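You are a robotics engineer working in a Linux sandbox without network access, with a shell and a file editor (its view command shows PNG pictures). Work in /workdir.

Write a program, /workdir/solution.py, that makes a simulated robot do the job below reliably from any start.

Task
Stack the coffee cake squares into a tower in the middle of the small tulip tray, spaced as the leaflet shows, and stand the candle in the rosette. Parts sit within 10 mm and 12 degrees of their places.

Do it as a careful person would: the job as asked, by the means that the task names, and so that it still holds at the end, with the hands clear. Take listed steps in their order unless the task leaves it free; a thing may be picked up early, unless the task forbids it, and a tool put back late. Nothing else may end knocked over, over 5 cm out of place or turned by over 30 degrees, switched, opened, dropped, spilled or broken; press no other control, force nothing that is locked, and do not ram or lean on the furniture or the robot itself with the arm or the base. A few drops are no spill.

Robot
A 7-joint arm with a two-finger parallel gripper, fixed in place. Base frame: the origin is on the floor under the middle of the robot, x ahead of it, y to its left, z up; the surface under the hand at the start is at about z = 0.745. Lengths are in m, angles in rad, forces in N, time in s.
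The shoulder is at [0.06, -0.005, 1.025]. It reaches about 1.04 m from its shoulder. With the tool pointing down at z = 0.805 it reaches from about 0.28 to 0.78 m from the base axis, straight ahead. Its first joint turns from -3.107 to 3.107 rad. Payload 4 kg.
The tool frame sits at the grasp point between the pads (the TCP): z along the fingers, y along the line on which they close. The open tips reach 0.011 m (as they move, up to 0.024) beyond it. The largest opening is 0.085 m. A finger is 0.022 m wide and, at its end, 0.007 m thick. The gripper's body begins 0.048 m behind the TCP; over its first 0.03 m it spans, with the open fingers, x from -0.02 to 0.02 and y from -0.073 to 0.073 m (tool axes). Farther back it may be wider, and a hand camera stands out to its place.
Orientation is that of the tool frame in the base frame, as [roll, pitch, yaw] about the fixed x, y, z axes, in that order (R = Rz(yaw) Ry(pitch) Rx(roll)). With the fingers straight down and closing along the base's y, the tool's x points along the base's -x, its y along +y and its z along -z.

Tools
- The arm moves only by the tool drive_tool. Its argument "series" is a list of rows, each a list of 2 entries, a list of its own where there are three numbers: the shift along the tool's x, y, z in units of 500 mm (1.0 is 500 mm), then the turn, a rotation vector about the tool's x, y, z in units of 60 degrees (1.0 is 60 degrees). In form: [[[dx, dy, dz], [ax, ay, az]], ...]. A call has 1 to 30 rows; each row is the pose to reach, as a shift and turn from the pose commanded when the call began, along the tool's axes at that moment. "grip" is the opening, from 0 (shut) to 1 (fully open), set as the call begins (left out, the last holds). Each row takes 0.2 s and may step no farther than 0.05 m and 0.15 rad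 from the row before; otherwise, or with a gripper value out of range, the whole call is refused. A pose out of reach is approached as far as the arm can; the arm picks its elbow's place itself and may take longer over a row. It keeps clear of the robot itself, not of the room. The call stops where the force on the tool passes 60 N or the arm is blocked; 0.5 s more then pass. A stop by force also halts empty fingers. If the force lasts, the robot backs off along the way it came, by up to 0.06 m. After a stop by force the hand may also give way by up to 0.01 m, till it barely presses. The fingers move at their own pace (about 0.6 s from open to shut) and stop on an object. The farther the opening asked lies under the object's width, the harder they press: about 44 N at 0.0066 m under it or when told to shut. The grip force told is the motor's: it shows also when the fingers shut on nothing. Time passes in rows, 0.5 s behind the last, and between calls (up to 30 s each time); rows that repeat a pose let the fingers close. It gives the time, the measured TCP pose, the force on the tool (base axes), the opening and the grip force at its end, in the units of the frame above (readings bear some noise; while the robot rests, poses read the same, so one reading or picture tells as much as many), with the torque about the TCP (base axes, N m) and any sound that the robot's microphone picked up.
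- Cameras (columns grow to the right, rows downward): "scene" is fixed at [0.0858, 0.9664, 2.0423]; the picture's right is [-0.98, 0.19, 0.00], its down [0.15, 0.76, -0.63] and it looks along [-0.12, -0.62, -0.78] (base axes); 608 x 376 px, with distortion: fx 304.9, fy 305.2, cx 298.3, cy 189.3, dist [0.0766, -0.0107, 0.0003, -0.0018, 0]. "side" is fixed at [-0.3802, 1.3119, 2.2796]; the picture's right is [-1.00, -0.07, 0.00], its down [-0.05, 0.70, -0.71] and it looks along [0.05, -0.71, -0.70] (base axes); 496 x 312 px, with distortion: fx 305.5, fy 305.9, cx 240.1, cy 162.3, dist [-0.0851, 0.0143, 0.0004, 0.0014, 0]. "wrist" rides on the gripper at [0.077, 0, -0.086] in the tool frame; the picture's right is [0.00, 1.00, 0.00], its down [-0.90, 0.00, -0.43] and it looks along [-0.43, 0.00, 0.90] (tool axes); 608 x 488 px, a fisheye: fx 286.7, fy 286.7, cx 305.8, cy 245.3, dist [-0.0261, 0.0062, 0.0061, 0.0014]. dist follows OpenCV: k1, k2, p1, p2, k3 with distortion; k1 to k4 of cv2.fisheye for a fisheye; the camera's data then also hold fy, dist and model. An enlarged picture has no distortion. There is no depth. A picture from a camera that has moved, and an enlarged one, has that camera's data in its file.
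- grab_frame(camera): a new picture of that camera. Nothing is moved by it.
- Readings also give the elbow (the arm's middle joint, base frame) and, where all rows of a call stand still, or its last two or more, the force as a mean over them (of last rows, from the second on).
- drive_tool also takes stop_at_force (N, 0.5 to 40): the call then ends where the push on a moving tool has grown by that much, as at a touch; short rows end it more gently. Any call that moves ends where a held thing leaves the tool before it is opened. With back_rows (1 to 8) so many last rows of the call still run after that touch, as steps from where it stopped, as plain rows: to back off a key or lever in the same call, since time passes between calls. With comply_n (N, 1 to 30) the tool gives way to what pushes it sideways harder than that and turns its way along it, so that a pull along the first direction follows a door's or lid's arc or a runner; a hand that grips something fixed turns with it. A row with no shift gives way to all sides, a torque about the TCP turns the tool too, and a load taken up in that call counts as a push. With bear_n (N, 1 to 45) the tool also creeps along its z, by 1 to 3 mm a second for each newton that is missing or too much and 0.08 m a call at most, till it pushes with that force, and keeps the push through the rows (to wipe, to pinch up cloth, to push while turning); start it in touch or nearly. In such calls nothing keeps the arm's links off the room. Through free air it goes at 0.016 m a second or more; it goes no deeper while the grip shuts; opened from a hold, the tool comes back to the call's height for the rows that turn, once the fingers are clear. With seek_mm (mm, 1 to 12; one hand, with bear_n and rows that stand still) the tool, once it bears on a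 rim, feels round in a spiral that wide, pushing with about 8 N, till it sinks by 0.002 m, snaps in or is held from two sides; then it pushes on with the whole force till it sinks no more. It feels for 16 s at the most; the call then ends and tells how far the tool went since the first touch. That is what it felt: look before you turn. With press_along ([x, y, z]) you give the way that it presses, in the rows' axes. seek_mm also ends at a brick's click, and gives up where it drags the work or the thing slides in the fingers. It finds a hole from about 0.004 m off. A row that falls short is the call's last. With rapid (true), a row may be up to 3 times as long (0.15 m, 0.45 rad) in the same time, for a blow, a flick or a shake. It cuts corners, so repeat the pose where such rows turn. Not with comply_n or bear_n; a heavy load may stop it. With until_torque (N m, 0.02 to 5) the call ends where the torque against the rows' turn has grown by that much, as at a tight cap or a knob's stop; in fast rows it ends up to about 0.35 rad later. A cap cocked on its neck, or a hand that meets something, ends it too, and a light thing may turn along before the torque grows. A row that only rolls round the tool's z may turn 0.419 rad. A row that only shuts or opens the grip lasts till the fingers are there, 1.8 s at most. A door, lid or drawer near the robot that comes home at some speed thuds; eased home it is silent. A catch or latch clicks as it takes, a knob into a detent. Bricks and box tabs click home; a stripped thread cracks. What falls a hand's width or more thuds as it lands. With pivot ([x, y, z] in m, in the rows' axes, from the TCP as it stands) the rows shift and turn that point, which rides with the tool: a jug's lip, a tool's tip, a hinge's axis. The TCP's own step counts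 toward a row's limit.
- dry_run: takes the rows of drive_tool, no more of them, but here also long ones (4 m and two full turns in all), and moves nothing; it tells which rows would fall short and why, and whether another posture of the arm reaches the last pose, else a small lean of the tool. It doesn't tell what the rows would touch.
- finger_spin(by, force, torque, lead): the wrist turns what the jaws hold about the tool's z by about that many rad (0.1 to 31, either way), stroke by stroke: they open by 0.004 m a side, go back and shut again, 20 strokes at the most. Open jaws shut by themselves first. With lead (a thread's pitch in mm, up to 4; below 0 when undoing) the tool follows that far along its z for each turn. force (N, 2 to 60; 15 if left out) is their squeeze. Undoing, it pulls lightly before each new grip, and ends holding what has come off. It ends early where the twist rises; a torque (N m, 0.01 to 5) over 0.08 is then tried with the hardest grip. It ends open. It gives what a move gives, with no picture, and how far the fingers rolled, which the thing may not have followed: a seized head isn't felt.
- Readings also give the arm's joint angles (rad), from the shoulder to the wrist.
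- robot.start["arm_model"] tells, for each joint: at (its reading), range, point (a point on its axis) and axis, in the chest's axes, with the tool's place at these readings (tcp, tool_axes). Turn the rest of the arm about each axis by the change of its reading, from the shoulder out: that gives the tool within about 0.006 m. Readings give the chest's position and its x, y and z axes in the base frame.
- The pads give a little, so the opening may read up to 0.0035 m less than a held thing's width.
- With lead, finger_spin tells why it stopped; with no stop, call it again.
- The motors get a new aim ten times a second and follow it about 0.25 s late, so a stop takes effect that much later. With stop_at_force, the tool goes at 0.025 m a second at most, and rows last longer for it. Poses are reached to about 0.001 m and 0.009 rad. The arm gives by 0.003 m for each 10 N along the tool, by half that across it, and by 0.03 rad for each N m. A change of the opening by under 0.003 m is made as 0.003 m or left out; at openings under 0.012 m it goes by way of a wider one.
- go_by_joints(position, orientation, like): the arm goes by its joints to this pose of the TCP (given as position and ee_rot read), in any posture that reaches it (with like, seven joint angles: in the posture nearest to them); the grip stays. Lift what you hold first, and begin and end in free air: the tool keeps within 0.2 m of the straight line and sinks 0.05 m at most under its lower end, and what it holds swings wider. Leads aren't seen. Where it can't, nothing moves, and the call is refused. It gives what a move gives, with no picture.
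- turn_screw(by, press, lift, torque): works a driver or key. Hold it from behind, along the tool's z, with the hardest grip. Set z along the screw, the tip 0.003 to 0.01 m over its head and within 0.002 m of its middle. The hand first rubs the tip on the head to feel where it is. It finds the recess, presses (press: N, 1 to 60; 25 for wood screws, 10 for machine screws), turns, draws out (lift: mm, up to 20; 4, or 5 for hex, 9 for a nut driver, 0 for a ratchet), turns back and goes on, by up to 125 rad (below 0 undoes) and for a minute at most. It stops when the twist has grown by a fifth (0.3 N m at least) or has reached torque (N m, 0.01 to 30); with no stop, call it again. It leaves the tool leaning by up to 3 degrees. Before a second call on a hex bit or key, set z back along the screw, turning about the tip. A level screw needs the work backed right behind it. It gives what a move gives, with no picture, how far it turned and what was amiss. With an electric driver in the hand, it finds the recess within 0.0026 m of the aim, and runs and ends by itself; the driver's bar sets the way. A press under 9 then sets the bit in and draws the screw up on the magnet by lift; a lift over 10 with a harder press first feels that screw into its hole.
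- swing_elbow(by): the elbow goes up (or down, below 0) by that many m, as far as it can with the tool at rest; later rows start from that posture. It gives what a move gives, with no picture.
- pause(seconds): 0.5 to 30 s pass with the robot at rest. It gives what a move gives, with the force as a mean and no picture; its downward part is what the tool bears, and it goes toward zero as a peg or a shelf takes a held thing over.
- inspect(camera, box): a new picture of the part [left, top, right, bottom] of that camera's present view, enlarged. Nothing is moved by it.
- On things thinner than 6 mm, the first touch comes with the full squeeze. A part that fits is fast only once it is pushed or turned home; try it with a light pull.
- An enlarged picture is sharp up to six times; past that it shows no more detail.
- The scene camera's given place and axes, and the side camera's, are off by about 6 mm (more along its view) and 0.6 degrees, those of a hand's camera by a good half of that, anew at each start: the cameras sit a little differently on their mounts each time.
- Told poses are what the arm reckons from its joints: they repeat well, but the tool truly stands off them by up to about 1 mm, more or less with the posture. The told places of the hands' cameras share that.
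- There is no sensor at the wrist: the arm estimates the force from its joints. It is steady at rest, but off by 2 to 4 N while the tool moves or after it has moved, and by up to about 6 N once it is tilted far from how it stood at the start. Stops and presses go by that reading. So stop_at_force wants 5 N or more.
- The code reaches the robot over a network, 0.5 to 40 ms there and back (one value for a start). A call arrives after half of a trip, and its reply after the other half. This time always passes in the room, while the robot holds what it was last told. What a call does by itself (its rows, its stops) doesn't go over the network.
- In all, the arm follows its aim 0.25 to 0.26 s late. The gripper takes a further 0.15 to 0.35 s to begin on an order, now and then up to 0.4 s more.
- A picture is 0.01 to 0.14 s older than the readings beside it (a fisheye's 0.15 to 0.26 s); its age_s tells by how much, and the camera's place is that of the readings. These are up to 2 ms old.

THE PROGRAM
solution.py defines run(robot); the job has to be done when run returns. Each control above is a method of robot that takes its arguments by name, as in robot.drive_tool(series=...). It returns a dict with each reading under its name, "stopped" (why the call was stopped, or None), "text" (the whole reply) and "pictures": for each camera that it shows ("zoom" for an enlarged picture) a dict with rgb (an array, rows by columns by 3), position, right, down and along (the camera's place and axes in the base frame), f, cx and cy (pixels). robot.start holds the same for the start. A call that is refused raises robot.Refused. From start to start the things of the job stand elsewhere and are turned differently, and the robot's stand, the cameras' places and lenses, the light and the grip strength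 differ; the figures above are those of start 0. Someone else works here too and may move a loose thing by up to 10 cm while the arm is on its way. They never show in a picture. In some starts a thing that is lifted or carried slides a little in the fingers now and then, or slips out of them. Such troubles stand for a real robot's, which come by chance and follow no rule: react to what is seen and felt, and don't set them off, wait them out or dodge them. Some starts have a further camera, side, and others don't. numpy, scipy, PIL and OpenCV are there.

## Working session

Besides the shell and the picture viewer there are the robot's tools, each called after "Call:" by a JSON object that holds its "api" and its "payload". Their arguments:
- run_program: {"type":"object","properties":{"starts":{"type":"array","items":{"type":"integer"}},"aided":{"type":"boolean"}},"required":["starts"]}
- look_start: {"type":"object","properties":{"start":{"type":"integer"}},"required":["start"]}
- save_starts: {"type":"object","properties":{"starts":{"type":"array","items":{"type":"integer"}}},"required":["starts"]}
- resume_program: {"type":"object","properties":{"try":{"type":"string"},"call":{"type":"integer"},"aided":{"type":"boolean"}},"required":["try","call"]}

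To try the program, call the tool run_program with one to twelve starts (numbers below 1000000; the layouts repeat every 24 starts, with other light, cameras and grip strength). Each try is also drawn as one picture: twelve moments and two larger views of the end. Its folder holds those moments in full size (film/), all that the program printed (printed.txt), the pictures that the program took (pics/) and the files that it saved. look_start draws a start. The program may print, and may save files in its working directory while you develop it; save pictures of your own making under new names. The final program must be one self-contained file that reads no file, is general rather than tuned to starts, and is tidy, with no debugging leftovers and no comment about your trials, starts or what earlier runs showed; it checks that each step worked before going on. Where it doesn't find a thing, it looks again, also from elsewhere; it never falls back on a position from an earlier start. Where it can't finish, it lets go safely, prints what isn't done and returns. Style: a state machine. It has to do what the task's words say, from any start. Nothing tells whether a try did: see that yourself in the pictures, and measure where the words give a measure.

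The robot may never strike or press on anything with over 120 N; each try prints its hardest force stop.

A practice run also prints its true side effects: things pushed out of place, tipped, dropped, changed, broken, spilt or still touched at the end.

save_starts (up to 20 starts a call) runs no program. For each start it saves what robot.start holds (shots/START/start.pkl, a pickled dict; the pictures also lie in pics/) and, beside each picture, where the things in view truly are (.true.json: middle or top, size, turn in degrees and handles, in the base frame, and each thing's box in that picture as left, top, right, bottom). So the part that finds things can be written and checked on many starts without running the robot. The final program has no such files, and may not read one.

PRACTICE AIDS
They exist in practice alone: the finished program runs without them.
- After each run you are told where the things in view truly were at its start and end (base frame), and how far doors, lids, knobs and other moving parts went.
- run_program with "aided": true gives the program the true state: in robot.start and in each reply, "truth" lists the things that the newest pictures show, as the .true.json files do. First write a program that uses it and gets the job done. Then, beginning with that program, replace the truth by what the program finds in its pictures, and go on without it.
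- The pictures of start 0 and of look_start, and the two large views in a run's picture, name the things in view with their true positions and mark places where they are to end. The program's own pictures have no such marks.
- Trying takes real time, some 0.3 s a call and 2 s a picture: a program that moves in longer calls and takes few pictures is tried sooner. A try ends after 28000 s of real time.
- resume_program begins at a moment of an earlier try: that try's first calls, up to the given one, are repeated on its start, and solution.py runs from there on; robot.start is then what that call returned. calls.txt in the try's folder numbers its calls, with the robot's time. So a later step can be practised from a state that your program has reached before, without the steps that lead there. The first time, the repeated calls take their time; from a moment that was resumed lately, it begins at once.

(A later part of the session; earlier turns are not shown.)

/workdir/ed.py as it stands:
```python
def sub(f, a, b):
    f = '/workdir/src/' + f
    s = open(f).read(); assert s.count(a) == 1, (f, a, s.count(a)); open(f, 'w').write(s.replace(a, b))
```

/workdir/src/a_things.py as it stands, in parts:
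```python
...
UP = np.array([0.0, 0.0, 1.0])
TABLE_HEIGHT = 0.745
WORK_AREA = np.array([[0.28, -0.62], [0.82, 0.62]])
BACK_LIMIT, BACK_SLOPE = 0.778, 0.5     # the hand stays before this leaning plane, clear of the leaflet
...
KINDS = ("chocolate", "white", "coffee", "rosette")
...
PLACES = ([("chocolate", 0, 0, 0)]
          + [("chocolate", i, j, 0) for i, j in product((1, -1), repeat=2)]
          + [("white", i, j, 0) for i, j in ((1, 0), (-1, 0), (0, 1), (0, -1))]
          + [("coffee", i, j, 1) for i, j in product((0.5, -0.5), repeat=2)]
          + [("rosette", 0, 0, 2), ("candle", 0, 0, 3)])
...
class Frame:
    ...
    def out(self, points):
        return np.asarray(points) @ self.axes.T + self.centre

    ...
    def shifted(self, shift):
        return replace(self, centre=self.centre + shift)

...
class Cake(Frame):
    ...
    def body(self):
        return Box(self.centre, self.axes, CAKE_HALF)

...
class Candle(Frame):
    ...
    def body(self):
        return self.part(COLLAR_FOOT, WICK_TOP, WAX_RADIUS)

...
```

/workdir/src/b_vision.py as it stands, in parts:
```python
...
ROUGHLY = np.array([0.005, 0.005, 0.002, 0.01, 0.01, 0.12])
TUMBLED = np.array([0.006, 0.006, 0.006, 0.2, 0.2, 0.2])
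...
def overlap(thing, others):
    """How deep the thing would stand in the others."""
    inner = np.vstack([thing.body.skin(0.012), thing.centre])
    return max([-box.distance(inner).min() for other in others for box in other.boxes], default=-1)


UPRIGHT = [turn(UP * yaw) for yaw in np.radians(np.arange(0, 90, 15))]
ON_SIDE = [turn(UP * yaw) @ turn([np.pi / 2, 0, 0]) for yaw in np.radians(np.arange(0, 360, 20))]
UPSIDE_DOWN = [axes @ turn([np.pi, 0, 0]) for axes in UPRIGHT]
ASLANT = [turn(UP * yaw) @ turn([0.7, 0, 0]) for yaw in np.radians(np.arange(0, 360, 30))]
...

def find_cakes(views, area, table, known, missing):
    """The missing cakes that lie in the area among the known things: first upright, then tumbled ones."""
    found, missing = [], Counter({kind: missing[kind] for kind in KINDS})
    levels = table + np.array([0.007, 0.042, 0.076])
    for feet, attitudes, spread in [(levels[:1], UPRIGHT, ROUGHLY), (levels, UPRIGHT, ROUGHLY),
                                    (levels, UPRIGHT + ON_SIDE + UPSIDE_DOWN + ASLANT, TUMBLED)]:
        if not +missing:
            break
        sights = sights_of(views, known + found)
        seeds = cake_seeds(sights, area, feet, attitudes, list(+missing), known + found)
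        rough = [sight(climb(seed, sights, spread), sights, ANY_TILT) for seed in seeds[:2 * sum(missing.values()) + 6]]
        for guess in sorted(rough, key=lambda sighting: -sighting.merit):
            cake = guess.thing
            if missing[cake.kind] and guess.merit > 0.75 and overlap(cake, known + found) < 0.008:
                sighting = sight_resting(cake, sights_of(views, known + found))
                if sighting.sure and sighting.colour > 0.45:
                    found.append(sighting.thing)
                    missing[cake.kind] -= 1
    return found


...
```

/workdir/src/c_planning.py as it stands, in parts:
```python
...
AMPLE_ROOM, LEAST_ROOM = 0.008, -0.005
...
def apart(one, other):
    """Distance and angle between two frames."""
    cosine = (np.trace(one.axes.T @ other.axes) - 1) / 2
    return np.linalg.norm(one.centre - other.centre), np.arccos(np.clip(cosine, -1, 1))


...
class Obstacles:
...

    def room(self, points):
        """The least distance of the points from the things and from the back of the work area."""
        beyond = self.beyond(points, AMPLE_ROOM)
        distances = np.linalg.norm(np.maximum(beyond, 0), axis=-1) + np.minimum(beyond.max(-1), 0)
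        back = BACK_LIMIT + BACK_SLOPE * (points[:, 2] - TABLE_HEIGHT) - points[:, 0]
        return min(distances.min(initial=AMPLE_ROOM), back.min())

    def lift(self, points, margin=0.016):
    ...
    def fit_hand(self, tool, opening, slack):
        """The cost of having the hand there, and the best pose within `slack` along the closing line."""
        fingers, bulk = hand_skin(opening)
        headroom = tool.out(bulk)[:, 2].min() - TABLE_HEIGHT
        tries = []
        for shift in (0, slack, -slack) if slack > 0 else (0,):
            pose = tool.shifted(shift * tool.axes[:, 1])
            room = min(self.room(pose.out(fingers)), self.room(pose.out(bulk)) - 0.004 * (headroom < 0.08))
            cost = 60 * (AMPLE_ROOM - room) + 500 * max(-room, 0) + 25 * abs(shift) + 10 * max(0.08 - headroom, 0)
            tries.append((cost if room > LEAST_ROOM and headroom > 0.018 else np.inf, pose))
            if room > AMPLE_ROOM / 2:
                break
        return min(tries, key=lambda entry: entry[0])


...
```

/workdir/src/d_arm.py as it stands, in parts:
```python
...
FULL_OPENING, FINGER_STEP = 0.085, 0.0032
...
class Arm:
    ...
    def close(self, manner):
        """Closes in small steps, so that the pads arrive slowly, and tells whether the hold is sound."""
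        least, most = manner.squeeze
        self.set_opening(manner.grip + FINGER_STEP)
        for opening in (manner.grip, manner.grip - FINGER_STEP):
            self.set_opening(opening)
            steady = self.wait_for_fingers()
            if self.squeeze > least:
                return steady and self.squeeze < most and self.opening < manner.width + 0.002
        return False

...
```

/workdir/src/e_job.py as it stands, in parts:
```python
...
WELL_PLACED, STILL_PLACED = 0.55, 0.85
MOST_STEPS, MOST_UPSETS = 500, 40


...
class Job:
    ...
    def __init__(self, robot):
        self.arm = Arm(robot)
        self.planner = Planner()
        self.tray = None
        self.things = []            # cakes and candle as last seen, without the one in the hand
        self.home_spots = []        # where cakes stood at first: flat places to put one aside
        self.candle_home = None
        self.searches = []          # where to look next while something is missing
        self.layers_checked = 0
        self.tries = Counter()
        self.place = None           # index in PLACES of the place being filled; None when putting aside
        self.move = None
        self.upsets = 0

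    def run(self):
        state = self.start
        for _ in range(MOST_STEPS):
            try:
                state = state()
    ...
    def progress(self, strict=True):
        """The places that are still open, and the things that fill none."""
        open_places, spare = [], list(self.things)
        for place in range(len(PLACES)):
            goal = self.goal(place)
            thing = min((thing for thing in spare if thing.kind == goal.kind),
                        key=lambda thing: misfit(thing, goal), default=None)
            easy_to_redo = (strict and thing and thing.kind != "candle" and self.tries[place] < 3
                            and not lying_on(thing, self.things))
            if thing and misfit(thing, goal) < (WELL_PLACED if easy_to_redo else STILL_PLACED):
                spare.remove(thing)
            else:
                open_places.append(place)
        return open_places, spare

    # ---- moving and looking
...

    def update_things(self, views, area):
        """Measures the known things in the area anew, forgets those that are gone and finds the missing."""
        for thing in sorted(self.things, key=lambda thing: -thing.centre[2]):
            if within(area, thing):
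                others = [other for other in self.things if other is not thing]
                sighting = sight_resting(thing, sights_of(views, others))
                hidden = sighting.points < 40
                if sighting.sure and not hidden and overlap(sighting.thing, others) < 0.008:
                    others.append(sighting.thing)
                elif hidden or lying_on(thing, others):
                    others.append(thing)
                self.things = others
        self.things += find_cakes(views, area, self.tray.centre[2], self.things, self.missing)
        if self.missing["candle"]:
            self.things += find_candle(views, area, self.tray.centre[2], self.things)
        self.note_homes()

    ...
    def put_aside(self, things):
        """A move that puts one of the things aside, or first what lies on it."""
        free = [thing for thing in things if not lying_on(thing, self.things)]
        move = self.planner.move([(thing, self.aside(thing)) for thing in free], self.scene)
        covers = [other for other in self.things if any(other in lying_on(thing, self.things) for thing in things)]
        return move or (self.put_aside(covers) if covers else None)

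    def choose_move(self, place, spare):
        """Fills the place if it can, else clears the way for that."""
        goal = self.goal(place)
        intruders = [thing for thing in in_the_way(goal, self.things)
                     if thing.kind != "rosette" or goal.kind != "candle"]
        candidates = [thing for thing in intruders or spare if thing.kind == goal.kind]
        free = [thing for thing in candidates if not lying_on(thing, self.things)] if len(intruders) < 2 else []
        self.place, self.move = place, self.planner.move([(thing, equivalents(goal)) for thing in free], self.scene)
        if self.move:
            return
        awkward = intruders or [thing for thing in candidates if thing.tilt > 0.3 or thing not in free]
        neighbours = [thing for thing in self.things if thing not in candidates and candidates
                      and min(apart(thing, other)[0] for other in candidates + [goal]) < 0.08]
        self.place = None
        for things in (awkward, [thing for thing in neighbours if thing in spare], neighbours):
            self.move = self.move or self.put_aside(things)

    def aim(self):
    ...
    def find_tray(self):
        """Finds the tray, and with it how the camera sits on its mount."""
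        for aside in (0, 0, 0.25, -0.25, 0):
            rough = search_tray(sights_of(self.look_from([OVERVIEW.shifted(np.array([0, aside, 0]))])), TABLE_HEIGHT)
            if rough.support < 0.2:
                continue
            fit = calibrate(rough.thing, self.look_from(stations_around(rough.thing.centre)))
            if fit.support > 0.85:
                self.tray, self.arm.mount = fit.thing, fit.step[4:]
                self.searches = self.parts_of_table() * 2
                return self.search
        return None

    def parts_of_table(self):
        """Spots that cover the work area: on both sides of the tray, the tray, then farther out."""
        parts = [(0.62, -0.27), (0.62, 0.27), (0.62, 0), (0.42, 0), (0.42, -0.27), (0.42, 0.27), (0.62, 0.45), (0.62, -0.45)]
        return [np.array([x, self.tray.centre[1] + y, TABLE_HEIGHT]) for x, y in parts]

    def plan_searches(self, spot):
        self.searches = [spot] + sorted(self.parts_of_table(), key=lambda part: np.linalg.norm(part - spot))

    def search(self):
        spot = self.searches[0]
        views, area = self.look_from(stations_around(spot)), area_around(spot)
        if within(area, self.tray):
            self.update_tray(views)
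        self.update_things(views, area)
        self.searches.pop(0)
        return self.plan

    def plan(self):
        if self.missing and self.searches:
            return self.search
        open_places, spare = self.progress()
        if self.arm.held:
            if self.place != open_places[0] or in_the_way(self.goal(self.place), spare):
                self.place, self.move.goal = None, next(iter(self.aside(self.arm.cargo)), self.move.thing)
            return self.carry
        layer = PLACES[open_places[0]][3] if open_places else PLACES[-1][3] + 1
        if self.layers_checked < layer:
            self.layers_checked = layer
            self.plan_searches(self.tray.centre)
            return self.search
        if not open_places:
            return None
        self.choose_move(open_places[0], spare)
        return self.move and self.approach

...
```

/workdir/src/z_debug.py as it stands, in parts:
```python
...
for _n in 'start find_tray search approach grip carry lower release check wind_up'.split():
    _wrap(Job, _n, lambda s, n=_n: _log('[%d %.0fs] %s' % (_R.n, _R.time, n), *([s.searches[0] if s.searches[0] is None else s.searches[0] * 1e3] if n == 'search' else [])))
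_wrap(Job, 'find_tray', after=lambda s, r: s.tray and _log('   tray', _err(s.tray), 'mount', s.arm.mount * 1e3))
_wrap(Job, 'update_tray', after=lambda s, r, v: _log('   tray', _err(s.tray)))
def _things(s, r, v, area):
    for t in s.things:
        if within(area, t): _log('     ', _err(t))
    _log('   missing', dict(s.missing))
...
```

```bash
cd /workdir && python - <<'E'
from ed import sub
sub('b_vision.py', '''def find_cakes(views, area, table, known, missing):
    """The missing cakes that lie in the area among the known things: first upright, then tumbled ones."""
    found, missing = [], Counter({kind: missing[kind] for kind in KINDS})
    levels = table + np.array([0.007, 0.042, 0.076])
    for feet, attitudes, spread in [(levels[:1], UPRIGHT, ROUGHLY), (levels, UPRIGHT, ROUGHLY),
                                    (levels, UPRIGHT + ON_SIDE + UPSIDE_DOWN + ASLANT, TUMBLED)]:
        if not +missing:
            break
''', '''def rests(cake, table, others):
    """Whether it lies on the table, a board, the tray or other cakes, as a picture of a cake would not."""
    foot = cake.centre[2] - cake.body.height - table
    return foot > -0.007 and (foot < 0.015 or overlap(cake.shifted(-0.005 * UP), others) > 0)


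def find_cakes(views, area, table, known, missing, thorough):
    """The missing cakes that lie in the area: upright ones and, if thorough, stacked and tumbled ones."""
    found, missing = [], Counter({kind: missing[kind] for kind in KINDS})
    levels = table + np.array([0.007, 0.042, 0.076])
    passes = [(levels[:1], UPRIGHT, ROUGHLY), (levels, UPRIGHT, ROUGHLY),
              (levels, UPRIGHT + ON_SIDE + UPSIDE_DOWN + ASLANT, TUMBLED)]
    for feet, attitudes, spread in passes if thorough else passes[:1]:
        if not +missing:
            break
''')
sub('b_vision.py', '''                if sighting.sure and sighting.colour > 0.45:
''', '''                if sighting.sure and sighting.colour > 0.45 and rests(sighting.thing, table, known + found):
''')
sub('c_planning.py', '''    def room(self, points):
        """The least distance of the points from the things and from the back of the work area."""
        beyond = self.beyond(points, AMPLE_ROOM)
        distances = np.linalg.norm(np.maximum(beyond, 0), axis=-1) + np.minimum(beyond.max(-1), 0)
        back = BACK_LIMIT + BACK_SLOPE * (points[:, 2] - TABLE_HEIGHT) - points[:, 0]
        return min(distances.min(initial=AMPLE_ROOM), back.min())
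''', '''    def room(self, tool, shape):
        """The least distance of `shape` from the things and from the back, which lies behind what is gripped."""
        points = tool.out(shape)
        beyond = self.beyond(points, AMPLE_ROOM)
        distances = np.linalg.norm(np.maximum(beyond, 0), axis=-1) + np.minimum(beyond.max(-1), 0)
        back = max(BACK_LIMIT, tool.centre[0] + 0.02) + BACK_SLOPE * (points[:, 2] - TABLE_HEIGHT)
        return min(distances.min(initial=AMPLE_ROOM), (back - points[:, 0]).min())
''')
sub('c_planning.py', '''min(self.room(pose.out(fingers)), self.room(pose.out(bulk)) - 0.004''', '''min(self.room(pose, fingers), self.room(pose, bulk) - 0.004''')
sub('a_things.py', '''[0.82, 0.62]''', '''[0.84, 0.62]''')
sub('d_arm.py', '''        for opening in (manner.grip, manner.grip - FINGER_STEP):''', '''        for opening in (manner.grip, manner.grip, manner.grip - FINGER_STEP):''')
sub('e_job.py', '''    def update_things(self, views, area):''', '''    def update_things(self, views, area, thorough):''')
sub('e_job.py', '''self.things, self.missing)''', '''self.things, self.missing, thorough)''')
sub('e_job.py', '''        self.tries = Counter()
''', '''        self.tries = Counter()      # by place: how often it was filled
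        self.detours = Counter()    # by place: moves made only to clear the way to it
''')
sub('e_job.py', '''        awkward = intruders or [thing for thing in candidates if thing.tilt > 0.3 or thing not in free]
        neighbours = [thing for thing in self.things if thing not in candidates and candidates
                      and min(apart(thing, other)[0] for other in candidates + [goal]) < 0.08]
        self.place = None
        for things in (awkward, [thing for thing in neighbours if thing in spare], neighbours):
            self.move = self.move or self.put_aside(things)
''', '''        self.place = None
        self.detours[place] += 1
        neighbours = [thing for thing in self.things if thing not in candidates and candidates
                      and min(apart(thing, other)[0] for other in candidates + [goal]) < 0.08]
        awkward = intruders or [thing for thing in candidates if thing.tilt > 0.3 or self.detours[place] % 3 == 1]
        for things in (awkward, [thing for thing in neighbours if thing in spare], neighbours, candidates):
            self.move = self.move or self.put_aside(things)
''')
sub('e_job.py', '''                self.searches = self.parts_of_table() * 2
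''', '''                self.searches = [(part, thorough) for thorough in (False, True) for part in self.parts_of_table()]
''')
sub('e_job.py', '''        parts = [(0.62, -0.27), (0.62, 0.27), (0.62, 0), (0.42, 0), (0.42, -0.27), (0.42, 0.27), (0.62, 0.45), (0.62, -0.45)]
        return [np.array([x, self.tray.centre[1] + y, TABLE_HEIGHT]) for x, y in parts]
''', '''        return [np.array([x, self.tray.centre[1] + y, TABLE_HEIGHT]) for x, y in TABLE_PARTS]
''')
sub('e_job.py', '''        """Spots that cover the work area: on both sides of the tray, the tray, then farther out."""
''', '')
sub('e_job.py', '''MOST_STEPS, MOST_UPSETS = 500, 40
''', '''MOST_STEPS, MOST_UPSETS, MOST_DETOURS = 500, 40, 16

# Spots that cover the work area, ahead of the robot and to the left of the tray.
TABLE_PARTS = [(0.64, -0.27), (0.64, 0.27), (0.64, 0), (0.42, 0), (0.42, -0.27), (0.42, 0.27),
               (0.64, 0.45), (0.64, -0.45)]
''')
sub('e_job.py', '''        self.searches = [spot] + sorted(self.parts_of_table(), key=lambda part: np.linalg.norm(part - spot))
''', '''        parts = sorted(self.parts_of_table(), key=lambda part: np.linalg.norm(part - spot))
        self.searches = [(part, True) for part in [spot] + parts]
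''')
sub('e_job.py', '''        spot = self.searches[0]
''', '''        spot, thorough = self.searches[0]
''')
sub('e_job.py', '''        self.update_things(views, area)
''', '''        self.update_things(views, area, thorough)
''')
sub('e_job.py', '''            if self.place != open_places[0] or in_the_way''', '''            if self.place not in open_places[:1] or in_the_way''')
sub('e_job.py', '''        if not open_places:
            return None
''', '''        if not open_places or self.detours[open_places[0]] > MOST_DETOURS:
            return None
''')
sub('e_job.py', '''        """The places that are still open, and the things that fill none."""''', '''        """The places that are still open, the next one first, and the things that fill none."""''')
sub('e_job.py', '''        return open_places, spare
''', '''        return sorted(open_places, key=lambda place: (PLACES[place][3], -self.detours[place])), spare
''')
sub('z_debug.py', '''[s.searches[0] if s.searches[0] is None else s.searches[0] * 1e3]''', '''[s.searches[0][0] * 1e3]''')
sub('z_debug.py', '''def _things(s, r, v, area):''', '''def _things(s, r, v, area, thorough):''')
E
./build.sh; grep -n "room(" src/*.py
```

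```text
1577 solution.py
src/c_planning.py:122:    def room(self, tool, shape):
src/c_planning.py:154:            room = min(self.room(pose, fingers), self.room(pose, bulk) - 0.004 * (headroom < 0.08))
```

```bash
cd /workdir && ls && wc -l src/* && cat build.sh && cat src/a_things.py
```

```text
__pycache__
aided.py
alib.py
build.sh
built.py
carry.py
cls.py
ds.py
ed.py
ev.py
exp.py
gl.py
grips.py
hand.py
hand2.py
lib.py
mod.py
mounts.pkl
odd.py
pics
plot.py
rep.py
replay.py
rim.py
rimfit.npy
runs
sheet.py
shots
solution.py
src
start0
stats.npy
stats.py
t1.py
t10.py
t11.py
t12.py
t2.py
t3.py
t4.py
t5.py
t6.py
t7.py
t8.py
t9.py
tools_dump.py
v
  302 src/a_things.py
  406 src/b_vision.py
  281 src/c_planning.py
  132 src/d_arm.py
  386 src/e_job.py
   70 src/z_debug.py
 1577 total
#!/bin/sh
cd /workdir
if [ "$1" = final ]; then cat src/[a-y]_*.py > solution.py; else cat src/[a-z]_*.py > solution.py; fi
python -m py_compile solution.py && wc -l solution.py
"""Builds the cake tower of the leaflet on the tulip tray and stands the candle in its rosette.

Everything is found with the wrist camera by fitting shape models to its pictures. The job runs as
a state machine (class Job) that plans each move anew from what was last seen.
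"""
from collections import Counter
from dataclasses import dataclass, replace
from functools import lru_cache
from itertools import product

import cv2
import numpy as np
from scipy.ndimage import maximum_filter
from scipy.spatial.transform import Rotation

UP = np.array([0.0, 0.0, 1.0])
TABLE_HEIGHT = 0.745
WORK_AREA = np.array([[0.28, -0.62], [0.84, 0.62]])
BACK_LIMIT, BACK_SLOPE = 0.778, 0.5     # the hand stays before this leaning plane, clear of the leaflet

CAKE_HALF = np.array([0.024, 0.024, 0.018])
ROSETTE_HALF = np.array([0.013, 0.013, 0.007])
KINDS = ("chocolate", "white", "coffee", "rosette")

# Heights along the candle from the point where it is gripped, and its radii.
SPIKE_TIP, COLLAR_FOOT, COLLAR_TOP, SHOULDER, WAX_TOP, WICK_TOP = -0.053, -0.035, -0.0315, 0.0235, 0.0275, 0.034
SPIKE_RADIUS, WAX_RADIUS, COLLAR_RADIUS, HOLDER_RADIUS = 0.002, 0.005, 0.007, 0.014
CANDLE_SEAT = 0.07      # from the rosette square's centre up to that point of the seated candle

TRAY_HALF = np.array([0.1665, 0.113])
TRAY_FLOOR, TRAY_SIDE, TRAY_END, TRAY_RAMP = 0.004, 0.0138, 0.033, 0.127

# The leaflet's places in building order: kind, offsets in pitches along the tray's axes, layer.
PITCH = 0.064
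PLACES = ([("chocolate", 0, 0, 0)]
          + [("chocolate", i, j, 0) for i, j in product((1, -1), repeat=2)]
          + [("white", i, j, 0) for i, j in ((1, 0), (-1, 0), (0, 1), (0, -1))]
          + [("coffee", i, j, 1) for i, j in product((0.5, -0.5), repeat=2)]
          + [("rosette", 0, 0, 2), ("candle", 0, 0, 3)])
NEEDED = Counter(kind for kind, *_ in PLACES)


# ---------------------------------------------------------------- shapes

def unit(vector):
    return vector / np.linalg.norm(vector, axis=-1, keepdims=True)


def wrap(angle, period=2 * np.pi):
    return (angle + period / 2) % period - period / 2


def ramp(value, zero, one):
    return np.clip((value - zero) / (one - zero), 0, 1)


def turn(vector):
    return Rotation.from_rotvec(vector).as_matrix()


@dataclass(frozen=True, eq=False)
class Frame:
    """A place and three axes (the columns of `axes`)."""
    centre: np.ndarray
    axes: np.ndarray

    def out(self, points):
        return np.asarray(points) @ self.axes.T + self.centre

    def local(self, points):
        return (np.asarray(points) - self.centre) @ self.axes

    def shifted(self, shift):
        return replace(self, centre=self.centre + shift)

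    def nudged(self, step, axes=np.eye(3)):
        """Shifted by step[:3] and turned about its centre by step[3:6], both along `axes`."""
        return replace(self, centre=self.centre + axes @ step[:3], axes=turn(axes @ step[3:6]) @ self.axes)

    def carried(self, before, after):
        """Where it ends if it rides with a frame that goes from `before` to `after`."""
        return replace(self, centre=after.out(before.local(self.centre)),
                       axes=after.axes @ before.axes.T @ self.axes)

    @property
    def yaw(self):
        return np.arctan2(self.axes[1, 0], self.axes[0, 0])

    @property
    def tilt(self):
        return np.arccos(np.clip(self.axes[2, 2], -1, 1))


@dataclass(frozen=True, eq=False)
class Box(Frame):
    half: np.ndarray

    @property
    def boxes(self):
        return [self]

    @property
    def height(self):
        """From its centre to its highest or lowest corner."""
        return np.abs(self.axes[2]) @ self.half

    def entry(self, origin, rays):
        """How far along each ray the box begins; infinite where the ray misses it."""
        start, along = self.local(origin), rays @ self.axes + 1e-9
        low, high = (-self.half - start) / along, (self.half - start) / along
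        near, far = np.minimum(low, high).max(-1), np.maximum(low, high).min(-1)
        return np.where((near < far) & (far > 0), near, np.inf)

    def distance(self, points):
        """Signed distance of points from the box, negative inside."""
        beyond = np.abs(self.local(points)) - self.half
        return np.linalg.norm(np.maximum(beyond, 0), axis=-1) + np.minimum(beyond.max(-1), 0)

    def column(self):
        """The upright box that holds this one and all the space below it."""
        x, y, _ = self.axes[:, np.abs(self.axes[2]).argmin()]
        axes = turn(UP * np.arctan2(y, x))
        return Box(self.centre - UP, axes, np.abs(axes.T @ self.axes) @ self.half + UP)

    def skin(self, spacing):
        """Points all over its faces."""
        lines = [np.linspace(-h, h, int(np.ceil(2 * h / spacing)) + 1) for h in self.half]
        grid = np.stack(np.meshgrid(*lines), -1).reshape(-1, 3)
        return self.out(grid[np.isclose(np.abs(grid), self.half).any(1)])


def cake_faces():
    """Normal and corners (anticlockwise from outside) of the icing, the foot and the four sides.

    The corners are where the rounded edges appear to be."""
    half, foot, icing, top = 0.0235, -0.0164, 0.0152, 0.0183
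    square = half * np.array([[1, -1, 0], [1, 1, 0], [-1, 1, 0], [-1, -1, 0]])
    side = square[[0, 1, 1, 0]] + np.outer([foot, foot, icing, icing], UP)
    quarters = [turn(UP * k * np.pi / 2) for k in range(4)]
    normals = [UP, -UP] + [quarter[:, 0] for quarter in quarters]
    corners = [square + UP * top, square[::-1] + UP * foot] + [side @ quarter.T for quarter in quarters]
    return np.array(normals), np.array(corners)


FACE_NORMALS, FACE_CORNERS = cake_faces()
FACE_MIDDLES = FACE_CORNERS.mean(1)
FACE_SAMPLES = FACE_MIDDLES[:, None] + 0.78 * (
    np.concatenate([FACE_CORNERS, (FACE_CORNERS + np.roll(FACE_CORNERS, 1, 1)) / 2], 1) - FACE_MIDDLES[:, None])
EDGE_WAYS = np.roll(FACE_CORNERS, -1, 1) - FACE_CORNERS
EDGE_POINTS = FACE_CORNERS[:, :, None] + EDGE_WAYS[:, :, None] * np.linspace(0.12, 0.88, 8)[:, None]
EDGE_NEIGHBOURS = (np.cross(EDGE_WAYS, FACE_NORMALS[:, None]) @ FACE_NORMALS.T).argmax(-1)


@dataclass(frozen=True, eq=False)
class Cake(Frame):
    """A cake square; its z axis leaves through the icing. `scale` is its shape under a grip."""
    kind: str
    scale: tuple = (1, 1, 1)

    def pinched(self, way, opening):
        dent = max(0, 1 - opening / (2 * CAKE_HALF[0]))
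        return replace(self, scale=tuple(1 - dent * np.abs(way @ self.axes)))

    @property
    def body(self):
        return Box(self.centre, self.axes, CAKE_HALF)

    @property
    def boxes(self):
        rosette = Box(self.out(UP * (CAKE_HALF[2] + ROSETTE_HALF[2])), self.axes, ROSETTE_HALF)
        return [self.body, rosette] if self.kind == "rosette" else [self.body]

    def outline(self, eye):
        """Edge points, their directions, whether `eye` sees them, and the sign of the step outward."""
        facing = (unit(self.local(eye) - FACE_MIDDLES) * FACE_NORMALS).sum(1)
        shown = (facing[:, None] > 0.03) & (facing[EDGE_NEIGHBOURS] < 0.03)
        shown[2:, 2] = (facing[2:] > 0.1) & (self.kind != "chocolate")
        sign = np.ones((6, 4))
        sign[0] = self.kind == "chocolate"
        count = EDGE_POINTS.shape[2]
        return (self.out(EDGE_POINTS.reshape(-1, 3) * self.scale),
                np.repeat(EDGE_WAYS.reshape(-1, 3) @ self.axes.T, count, 0),
                np.repeat(shown, count), np.repeat(sign, count))


# The candle's round edges: height, radius, and the (outward, upward) normals of the two faces that meet there.
CANDLE_RINGS = np.array([[COLLAR_FOOT, COLLAR_RADIUS, 0, -1, 1, 0],
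                         [COLLAR_TOP, COLLAR_RADIUS, 1, 0, 0, 1],
                         [COLLAR_TOP, WAX_RADIUS, 0, 1, 1, 0],
                         [SHOULDER, WAX_RADIUS, 1, 0, 0.8, 0.6],
                         [WAX_TOP, SPIKE_RADIUS, 0.8, 0.6, 0, 1]])
CANDLE_FLANKS = np.array([(height, WAX_RADIUS) for height in np.linspace(COLLAR_TOP + 0.004, SHOULDER - 0.002, 12)]
                         + [(height, SPIKE_RADIUS) for height in SPIKE_TIP + np.array([0.004, 0.007, 0.01])])


def spokes(angles):
    return np.stack([np.cos(angles), np.sin(angles), np.zeros_like(angles)], -1)


@dataclass(frozen=True, eq=False)
class Candle(Frame):
    """The candle; its z axis leaves through the wick."""
    kind = "candle"

    def pinched(self, way, opening):
        return self

    def part(self, low, high, radius):
        return Box(self.out(UP * (low + high) / 2), self.axes, np.array([radius, radius, (high - low) / 2]))

    @property
    def body(self):
        return self.part(COLLAR_FOOT, WICK_TOP, WAX_RADIUS)

    @property
    def holder(self):
        return self.part(SPIKE_TIP, COLLAR_FOOT - 0.002, HOLDER_RADIUS)

    @property
    def boxes(self):
        return [self.body]

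    def outline(self, eye):
        eye = self.local(eye)
        off_axis = np.hypot(*eye[:2]) + 1e-9
        heights, radii = np.tile(CANDLE_FLANKS, (2, 1)).T
        grazing = np.repeat([1, -1], len(CANDLE_FLANKS)) * np.arccos(np.minimum(radii / off_axis, 1))
        flanks = spokes(np.arctan2(eye[1], eye[0]) + grazing) * radii[:, None] + np.outer(heights, UP)
        outward = spokes(np.linspace(0, 2 * np.pi, 14, endpoint=False))
        height, radius, *normals = CANDLE_RINGS.T[..., None, None]
        rings = outward * radius + UP * height
        lower, upper = (((eye - rings) * (outward * across + UP * along)).sum(-1) > 0
                        for across, along in (normals[:2], normals[2:]))
        shown = lower != upper
        shown[1] &= outward @ eye > -0.6 * off_axis
        shown[2] = lower[2] & upper[2]
        points = np.vstack([flanks, rings.reshape(-1, 3)])
        ways = np.vstack([np.tile(UP, (len(flanks), 1)), np.tile(np.cross(UP, outward), (len(rings), 1))])
        return (self.out(points), ways @ self.axes.T,
                np.r_[np.full(len(flanks), off_axis > 3 * WAX_RADIUS), shown.ravel()], np.zeros(len(points)))


def name_of(thing):
    return thing.kind if thing.kind == "candle" else f"{thing.kind} square"


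def tray_rim():
    """Points round the rim, anticlockwise from above, and the rim's direction at each."""
    def half_rim(lead):
        x = np.linspace(0.16, -0.16, 41) - lead
        y = np.linspace(0.105, -0.105, 27) - lead
        height = np.interp(np.abs(x), [TRAY_RAMP, TRAY_HALF[0]], [TRAY_SIDE, TRAY_END - 0.001])
        points = np.vstack([np.c_[x, np.full_like(x, TRAY_HALF[1]), height],
                            np.c_[np.full_like(y, -TRAY_HALF[0]), y, np.full_like(y, TRAY_END)]])
        return np.vstack([points, points * [-1, -1, 1]])
    return half_rim(0), unit(half_rim(0.001) - half_rim(0))


RIM_POINTS, RIM_WAYS = tray_rim()


class Tray(Frame):
    """The tray; its centre lies on the table and its x axis runs lengthwise."""

    def holds(self, thing):
        return (np.abs(self.local(thing.centre)[:2]) < TRAY_HALF).all()

    @property
    def boxes(self):
        """The rim: low sides, and ends that rise in steps."""
        spans = [(0, TRAY_HALF[0], TRAY_HALF[1] - 0.014, TRAY_HALF[1], TRAY_SIDE),
                 (TRAY_RAMP - 0.004, TRAY_HALF[0], 0, TRAY_HALF[1], TRAY_SIDE),
                 (TRAY_RAMP + 0.008, TRAY_HALF[0], 0, TRAY_HALF[1], (TRAY_SIDE + TRAY_END) / 2),
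                 (TRAY_RAMP + 0.022, TRAY_HALF[0], 0, TRAY_HALF[1], TRAY_END)]
        return [Box(self.out(np.array([i * (x0 + x1), j * (y0 + y1), top]) / 2), self.axes,
                    np.array([x1 - x0, y1 - y0, top]) / 2)
                for x0, x1, y0, y1, top in spans for i, j in product((1, -1), repeat=2)]

    def outline(self, eye):
        return (self.out(RIM_POINTS), RIM_WAYS @ self.axes.T, np.ones(len(RIM_POINTS), bool),
                -np.ones(len(RIM_POINTS)))


def finger_reach(opening):
    """How far the finger tips stand beyond the TCP."""
    return 0.0235 - 2.6 * (opening - 0.015) ** 2


def hand_boxes(tool, opening):
    """Pads, their backs, the knuckles, the gripper's body and the camera."""
    tip, y = finger_reach(opening), opening / 2
    finger = [(-0.011, 0.011, y, y + 0.007, tip - 0.038, tip),
              (-0.0075, 0.0075, y + 0.007, y + 0.0135, tip - 0.043, tip - 0.006),
              (-0.0195, 0.0195, 0.8 * y + 0.004, y + 0.013, tip - 0.064, tip - 0.042),
              (-0.014, 0.014, y + 0.013, y + 0.032, tip - 0.068, tip - 0.046)]
    spans = finger + [(x0, x1, -y1, -y0, z0, z1) for x0, x1, y0, y1, z0, z1 in finger] + [
        (-0.02, 0.02, -0.073, 0.073, -0.1, -0.048),
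        (-0.058, 0.04, -0.045, 0.045, -0.2, -0.085),
        (0.06, 0.1, -0.02, 0.02, -0.12, -0.075)]
    spans = np.reshape(spans, (-1, 3, 2))
    return [Box(tool.out(span.mean(1)), tool.axes, (span[:, 1] - span[:, 0]) / 2) for span in spans]
```

```bash
cd /workdir && cat src/e_job.py
```

```text
# ---------------------------------------------------------------- the job

OVERVIEW = Frame(np.array([0.55, 0.0, 1.08]), tool_axes(0, 0, 0.3))
WELL_PLACED, STILL_PLACED = 0.55, 0.85
MOST_STEPS, MOST_UPSETS, MOST_DETOURS = 500, 40, 16

# Spots that cover the work area, ahead of the robot and to the left of the tray.
TABLE_PARTS = [(0.64, -0.27), (0.64, 0.27), (0.64, 0), (0.42, 0), (0.42, -0.27), (0.42, 0.27),
               (0.64, 0.45), (0.64, -0.45)]


def stations_around(spot):
    """Tool poses from which the camera looks slantwise at the spot, from four sides."""
    way = (spot - SHOULDER_JOINT)[:2]
    bearing, stations = np.arctan2(way[1], way[0]), []
    for twist, height in ((2.3, 0.93), (0.8, 0.97), (-0.8, 0.93), (-2.3, 0.97)):
        radius = np.clip(np.linalg.norm(way), 0.33, 0.61)
        centre = SHOULDER_JOINT * [1, 1, 0] + radius * spokes(bearing) + 0.03 * spokes(bearing + twist) + UP * height
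        stations.append(Frame(centre, tool_axes(bearing + twist, 0, 0.05)))
    return stations


def area_around(spot, radius=0.2):
    return np.clip(spot[:2] + [[-radius], [radius]], *WORK_AREA)


def within(area, thing):
    return (area[0] <= thing.centre[:2]).all() and (thing.centre[:2] <= area[1]).all()


class Job:
    """The state machine. Each state does one step, checks it and returns the next state.

    start > find_tray > survey > plan > approach > grip > carry > lower > release > check > plan ...
    A step that fails raises an Upset, which leads to search and from there to plan again."""

    def __init__(self, robot):
        self.arm = Arm(robot)
        self.planner = Planner()
        self.tray = None
        self.things = []            # cakes and candle as last seen, without the one in the hand
        self.home_spots = []        # where cakes stood at first: flat places to put one aside
        self.candle_home = None
        self.searches = []          # where to look next while something is missing
        self.layers_checked = 0
        self.tries = Counter()      # by place: how often it was filled
        self.detours = Counter()    # by place: moves made only to clear the way to it
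        self.place = None           # index in PLACES of the place being filled; None when putting aside
        self.move = None
        self.upsets = 0

    def run(self):
        state = self.start
        for _ in range(MOST_STEPS):
            try:
                state = state()
            except Upset as upset:
                state = self.recover(upset, state)
            if state is None:
                break
        self.wind_up()

    # ---- what is known

    @property
    def scene(self):
        return self.things + [part for part in (self.tray, self.candle_home and self.candle_home.holder) if part]

    @property
    def missing(self):
        return NEEDED - Counter(thing.kind for thing in self.things + [self.arm.held] if thing)

    def goal(self, place):
        kind, along, across, layer = PLACES[place]
        if kind == "candle":
            rosette = next((thing for thing in self.things if thing.kind == "rosette"), self.goal(place - 1))
            return Candle(rosette.out(UP * CANDLE_SEAT), np.eye(3))
        centre = [along * PITCH, across * PITCH, TRAY_FLOOR + (2 * layer + 1) * CAKE_HALF[2]]
        return Cake(self.tray.out(centre), self.tray.axes, kind)

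    def progress(self, strict=True):
        """The places that are still open, the next one first, and the things that fill none."""
        open_places, spare = [], list(self.things)
        for place in range(len(PLACES)):
            goal = self.goal(place)
            thing = min((thing for thing in spare if thing.kind == goal.kind),
                        key=lambda thing: misfit(thing, goal), default=None)
            easy_to_redo = (strict and thing and thing.kind != "candle" and self.tries[place] < 3
                            and not lying_on(thing, self.things))
            if thing and misfit(thing, goal) < (WELL_PLACED if easy_to_redo else STILL_PLACED):
                spare.remove(thing)
            else:
                open_places.append(place)
        return sorted(open_places, key=lambda place: (PLACES[place][3], -self.detours[place])), spare

    # ---- moving and looking

    def travel(self, tool):
        self.arm.follow(Obstacles(self.scene).route(self.arm.tool, tool, self.arm.shape))

    def look_from(self, stations):
        """A picture from each station, beginning with the end of the list that is nearer in yaw."""
        views = []
        first, last = (abs(attitude(tool)[0] - attitude(self.arm.tool)[0]) for tool in (stations[0], stations[-1]))
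        for tool in stations if first < last else stations[::-1]:
            lift = Obstacles(self.scene).lift(tool.out(self.arm.shape), 0.03)
            self.travel(within_reach(tool.shifted(UP * max(lift, 0))))
            views.append(self.arm.look())
            if self.arm.held:
                self.arm.check_cargo(views[-1], self.things)
                views[-1].hide(self.arm.cargo.boxes)
        return views

    def update_tray(self, views):
        """Follows the tray, and what stands on it, to where the pictures show it."""
        sights = sights_of(views, self.things)
        fit = fit_tray(self.tray, sights)
        if fit.support < 0.75:
            fit = max(fit, search_tray(sights_of(views), self.tray.centre[2]), key=lambda fit: fit.support)
        if fit.support < 0.6:
            raise Upset("the tray is not to be seen clearly", self.tray.centre)
        self.things = [thing.carried(self.tray, fit.thing) if self.tray.holds(thing) else thing
                       for thing in self.things]
        self.tray = fit.thing

    def update_things(self, views, area, thorough):
        """Measures the known things in the area anew, forgets those that are gone and finds the missing."""
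        for thing in sorted(self.things, key=lambda thing: -thing.centre[2]):
            if within(area, thing):
                others = [other for other in self.things if other is not thing]
                sighting = sight_resting(thing, sights_of(views, others))
                hidden = sighting.points < 40
                if sighting.sure and not hidden and overlap(sighting.thing, others) < 0.008:
                    others.append(sighting.thing)
                elif hidden or lying_on(thing, others):
                    others.append(thing)
                self.things = others
        self.things += find_cakes(views, area, self.tray.centre[2], self.things, self.missing, thorough)
        if self.missing["candle"]:
            self.things += find_candle(views, area, self.tray.centre[2], self.things)
        self.note_homes()

    def note_homes(self):
        for thing in self.things:
            if thing.tilt > 0.2 or self.tray.holds(thing):
                continue
            spot = thing.out(UP * (SPIKE_TIP if thing.kind == "candle" else -CAKE_HALF[2]))
            if spot[2] > TABLE_HEIGHT + 0.022:
                continue
            if thing.kind == "candle":
                self.candle_home = Candle(spot - UP * SPIKE_TIP, np.eye(3))
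            elif all(np.linalg.norm(spot - old) > 0.02 for old in self.home_spots):
                self.home_spots.append(spot)

    def check_tray(self, view):
        sights = sights_of([view], self.things + ([self.arm.cargo] if self.arm.held else []))
        fit = fit_tray(self.tray, sights, spread=(0.003, 0.003, 0.015), reaches=(0.006, 0.003, 0.002))
        shift, _ = apart(self.arm.tool.carried(self.tray, fit.thing), self.arm.tool)
        if fit.points >= 20 and (fit.support < 0.6 or shift > 0.0045):
            raise Upset("the tray has moved", self.tray.centre)

    def find_again(self, thing, view):
        """Measures a thing that should be right under the hand, and keeps the result."""
        others = [other for other in self.things if other is not thing]
        hiding = others + ([self.arm.cargo] if self.arm.held else [])
        sighting = sight_near(thing, sights_of([view], hiding), AT_REST)
        if not sighting.sure:
            raise Upset(f"the {name_of(thing)} is not where it was expected", thing.centre)
        self.things = others + [sighting.thing]
        self.note_homes()
        return sighting.thing

    # ---- choosing the next move

    def aside(self, thing):
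        """Poses in which the thing can be put down out of the way."""
        if thing.kind == "candle":
            return equivalents(self.candle_home) if self.candle_home else []
        others = [other for other in self.scene if other is not thing]
        wanted = [self.goal(place) for place in self.progress()[0][:1]]
        floor = [self.goal(place).centre - UP * CAKE_HALF[2] for place, entry in enumerate(PLACES) if entry[3] == 0]
        spots = [spot for spot in self.home_spots if not self.tray.holds(Frame(spot, np.eye(3)))] + floor
        rooms = [min(box.column().distance(spot + UP * CAKE_HALF[2]) for other in others + wanted for box in other.boxes)
                 for spot in spots]
        roomiest = [spots[k] for k in np.argsort(rooms)[::-1][:5] if rooms[k] > 0.036]
        return [pose for spot in roomiest for pose in ways_to_rest(thing, spot)]

    def put_aside(self, things):
        """A move that puts one of the things aside, or first what lies on it."""
        free = [thing for thing in things if not lying_on(thing, self.things)]
        move = self.planner.move([(thing, self.aside(thing)) for thing in free], self.scene)
        covers = [other for other in self.things if any(other in lying_on(thing, self.things) for thing in things)]
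        return move or (self.put_aside(covers) if covers else None)

    def choose_move(self, place, spare):
        """Fills the place if it can, else clears the way for that."""
        goal = self.goal(place)
        intruders = [thing for thing in in_the_way(goal, self.things)
                     if thing.kind != "rosette" or goal.kind != "candle"]
        candidates = [thing for thing in intruders or spare if thing.kind == goal.kind]
        free = [thing for thing in candidates if not lying_on(thing, self.things)] if len(intruders) < 2 else []
        self.place, self.move = place, self.planner.move([(thing, equivalents(goal)) for thing in free], self.scene)
        if self.move:
            return
        self.place = None
        self.detours[place] += 1
        neighbours = [thing for thing in self.things if thing not in candidates and candidates
                      and min(apart(thing, other)[0] for other in candidates + [goal]) < 0.08]
        awkward = intruders or [thing for thing in candidates if thing.tilt > 0.3 or self.detours[place] % 3 == 1]
        for things in (awkward, [thing for thing in neighbours if thing in spare], neighbours, candidates):
            self.move = self.move or self.put_aside(things)

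    def aim(self):
        """Works out the tool pose that sets the cargo down, from how it sits in the hand now."""
        held, obstacles = self.arm.held, Obstacles(self.scene)
        goals = [self.move.goal] if self.place is None else equivalents(self.goal(self.place))
        choice = self.planner.drop(held, goals, obstacles, self.move.drop)
        if not choice:
            self.place = None
            choice = self.planner.drop(held, self.aside(self.arm.cargo), obstacles, self.move.drop)
        if not choice:
            raise Upset(f"there is no way to set the {name_of(held)} down", self.move.goal.centre)
        self.move.goal, self.move.drop = choice

    # ---- states

    def start(self):
        self.arm.unfold(OVERVIEW)
        return self.find_tray

    def find_tray(self):
        """Finds the tray, and with it how the camera sits on its mount."""
        for aside in (0, 0, 0.25, -0.25, 0):
            rough = search_tray(sights_of(self.look_from([OVERVIEW.shifted(np.array([0, aside, 0]))])), TABLE_HEIGHT)
            if rough.support < 0.2:
                continue
            fit = calibrate(rough.thing, self.look_from(stations_around(rough.thing.centre)))
            if fit.support > 0.85:
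                self.tray, self.arm.mount = fit.thing, fit.step[4:]
                self.searches = [(part, thorough) for thorough in (False, True) for part in self.parts_of_table()]
                return self.search
        return None

    def parts_of_table(self):
        return [np.array([x, self.tray.centre[1] + y, TABLE_HEIGHT]) for x, y in TABLE_PARTS]

    def plan_searches(self, spot):
        parts = sorted(self.parts_of_table(), key=lambda part: np.linalg.norm(part - spot))
        self.searches = [(part, True) for part in [spot] + parts]

    def search(self):
        spot, thorough = self.searches[0]
        views, area = self.look_from(stations_around(spot)), area_around(spot)
        if within(area, self.tray):
            self.update_tray(views)
        self.update_things(views, area, thorough)
        self.searches.pop(0)
        return self.plan

    def plan(self):
        if self.missing and self.searches:
            return self.search
        open_places, spare = self.progress()
        if self.arm.held:
            if self.place not in open_places[:1] or in_the_way(self.goal(self.place), spare):
                self.place, self.move.goal = None, next(iter(self.aside(self.arm.cargo)), self.move.thing)
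            return self.carry
        layer = PLACES[open_places[0]][3] if open_places else PLACES[-1][3] + 1
        if self.layers_checked < layer:
            self.layers_checked = layer
            self.plan_searches(self.tray.centre)
            return self.search
        if not open_places or self.detours[open_places[0]] > MOST_DETOURS:
            return None
        self.choose_move(open_places[0], spare)
        return self.move and self.approach

    def approach(self):
        """Comes down on the thing in stages, and makes sure at each that it is still there."""
        move, manner = self.move, handling(self.move.thing)
        self.travel(raised(move.grasp, manner.hover))
        self.arm.set_opening(move.opening)
        for height in (manner.before_taking, 0, None):
            thing = self.find_again(move.thing, self.arm.look())
            distance, angle = apart(thing, move.thing)
            if distance + 0.03 * angle > 0.005:
                self.arm.follow([raised(move.grasp, manner.hover)])
                return self.plan
            move.thing, move.grasp = thing, move.grasp.carried(move.thing, thing)
            if height is not None:
                self.arm.follow([raised(move.grasp, height)], gently=True)
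        return self.grip

    def grip(self):
        thing, manner = self.move.thing, handling(self.move.thing)
        if not self.arm.close(manner):
            self.arm.set_opening(self.move.opening)
            raise Upset(f"the grip on the {name_of(thing)} is not sound", thing.centre)
        self.things.remove(thing)
        held = thing.carried(self.arm.tool, ORIGIN).pinched([0, 1, 0], self.arm.opening)
        self.arm.held = held.shifted(held.centre * [0, -1, 0])
        self.arm.follow([raised(self.arm.tool, height) for height in (0.005, 0.02, manner.hover)])
        return self.carry

    def carry(self):
        self.aim()
        self.travel(raised(self.move.drop, handling(self.arm.held).hover))
        return self.lower

    def lower(self):
        """Comes down in stages, and aims anew at each from the cargo and the place as they are now."""
        manner = handling(self.arm.held)
        for above, height in ((manner.hover, manner.before_setting), (manner.before_setting, 0.0005)):
            view = self.arm.look()
            self.arm.check_cargo(view, self.things)
            if self.place is not None:
                self.check_tray(view)
                if self.arm.held.kind == "candle":
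                    self.find_again(next(thing for thing in self.things if thing.kind == "rosette"), view)
            self.aim()
            shift, angle = raised(self.move.drop, above).centre - self.arm.tool.centre, apart(self.move.drop, self.arm.tool)[1]
            if np.hypot(*shift[:2]) > 0.005 or angle > 0.12:
                self.arm.follow([raised(self.arm.tool, manner.hover - above)])
                return self.carry
            self.arm.follow([raised(self.move.drop, level) for level in (above, height)], gently=True)
        return self.release

    def release(self):
        manner, cargo = handling(self.arm.held), self.arm.cargo
        self.arm.set_opening(manner.release)
        self.arm.held, self.move.thing = None, cargo.pinched(UP, FULL_OPENING)
        if self.place is not None:
            self.tries[self.place] += 1
            self.layers_checked = min(self.layers_checked, PLACES[self.place][3])
        self.arm.wait_for_fingers()
        self.arm.follow([raised(self.arm.tool, height) for height in (0.01, 0.03, manner.hover)])
        return self.check

    def check(self):
        view = self.arm.look()
        if self.place is not None:
            self.check_tray(view)
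        self.find_again(self.move.thing, view)
        return self.plan

    def recover(self, upset, state):
        """Notes what failed, and goes on by looking around where it happened."""
        print(f"{state.__name__}: {upset}")
        self.upsets += 1
        if self.upsets > MOST_UPSETS:
            return None
        if self.tray is None:
            return self.start
        if state in (self.approach, self.grip) and not self.arm.held:
            self.planner.failures.append(self.move.grasp)
        elif state in (self.carry, self.lower) and self.arm.held:
            self.planner.failures.append(self.move.drop)
        self.plan_searches(upset.spot)
        return self.search

    def wind_up(self):
        """Sets down what is still held, takes the hand clear and tells what isn't done."""
        try:
            if self.arm.held:
                self.travel(raised(self.move.grasp, handling(self.arm.held).hover))
                self.arm.follow([self.move.grasp], gently=True)
        except Upset as upset:
            print(f"putting back: {upset}")
        try:
            if self.arm.held:
                self.arm.set_opening(handling(self.arm.held).release)
                self.arm.held = None
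            self.travel(OVERVIEW.shifted(np.array([-0.1, 0, 0])))
        except Upset as upset:
            print(f"withdrawing: {upset}")
        undone = self.progress(strict=False)[0] if self.tray else range(len(PLACES))
        if undone:
            print("Not done: " + ", ".join(f"{PLACES[place][0]} in layer {PLACES[place][3] + 1}" for place in undone))
        else:
            print("Done: the tower stands and the candle is in the rosette.")


def run(robot):
    Job(robot).run()
```

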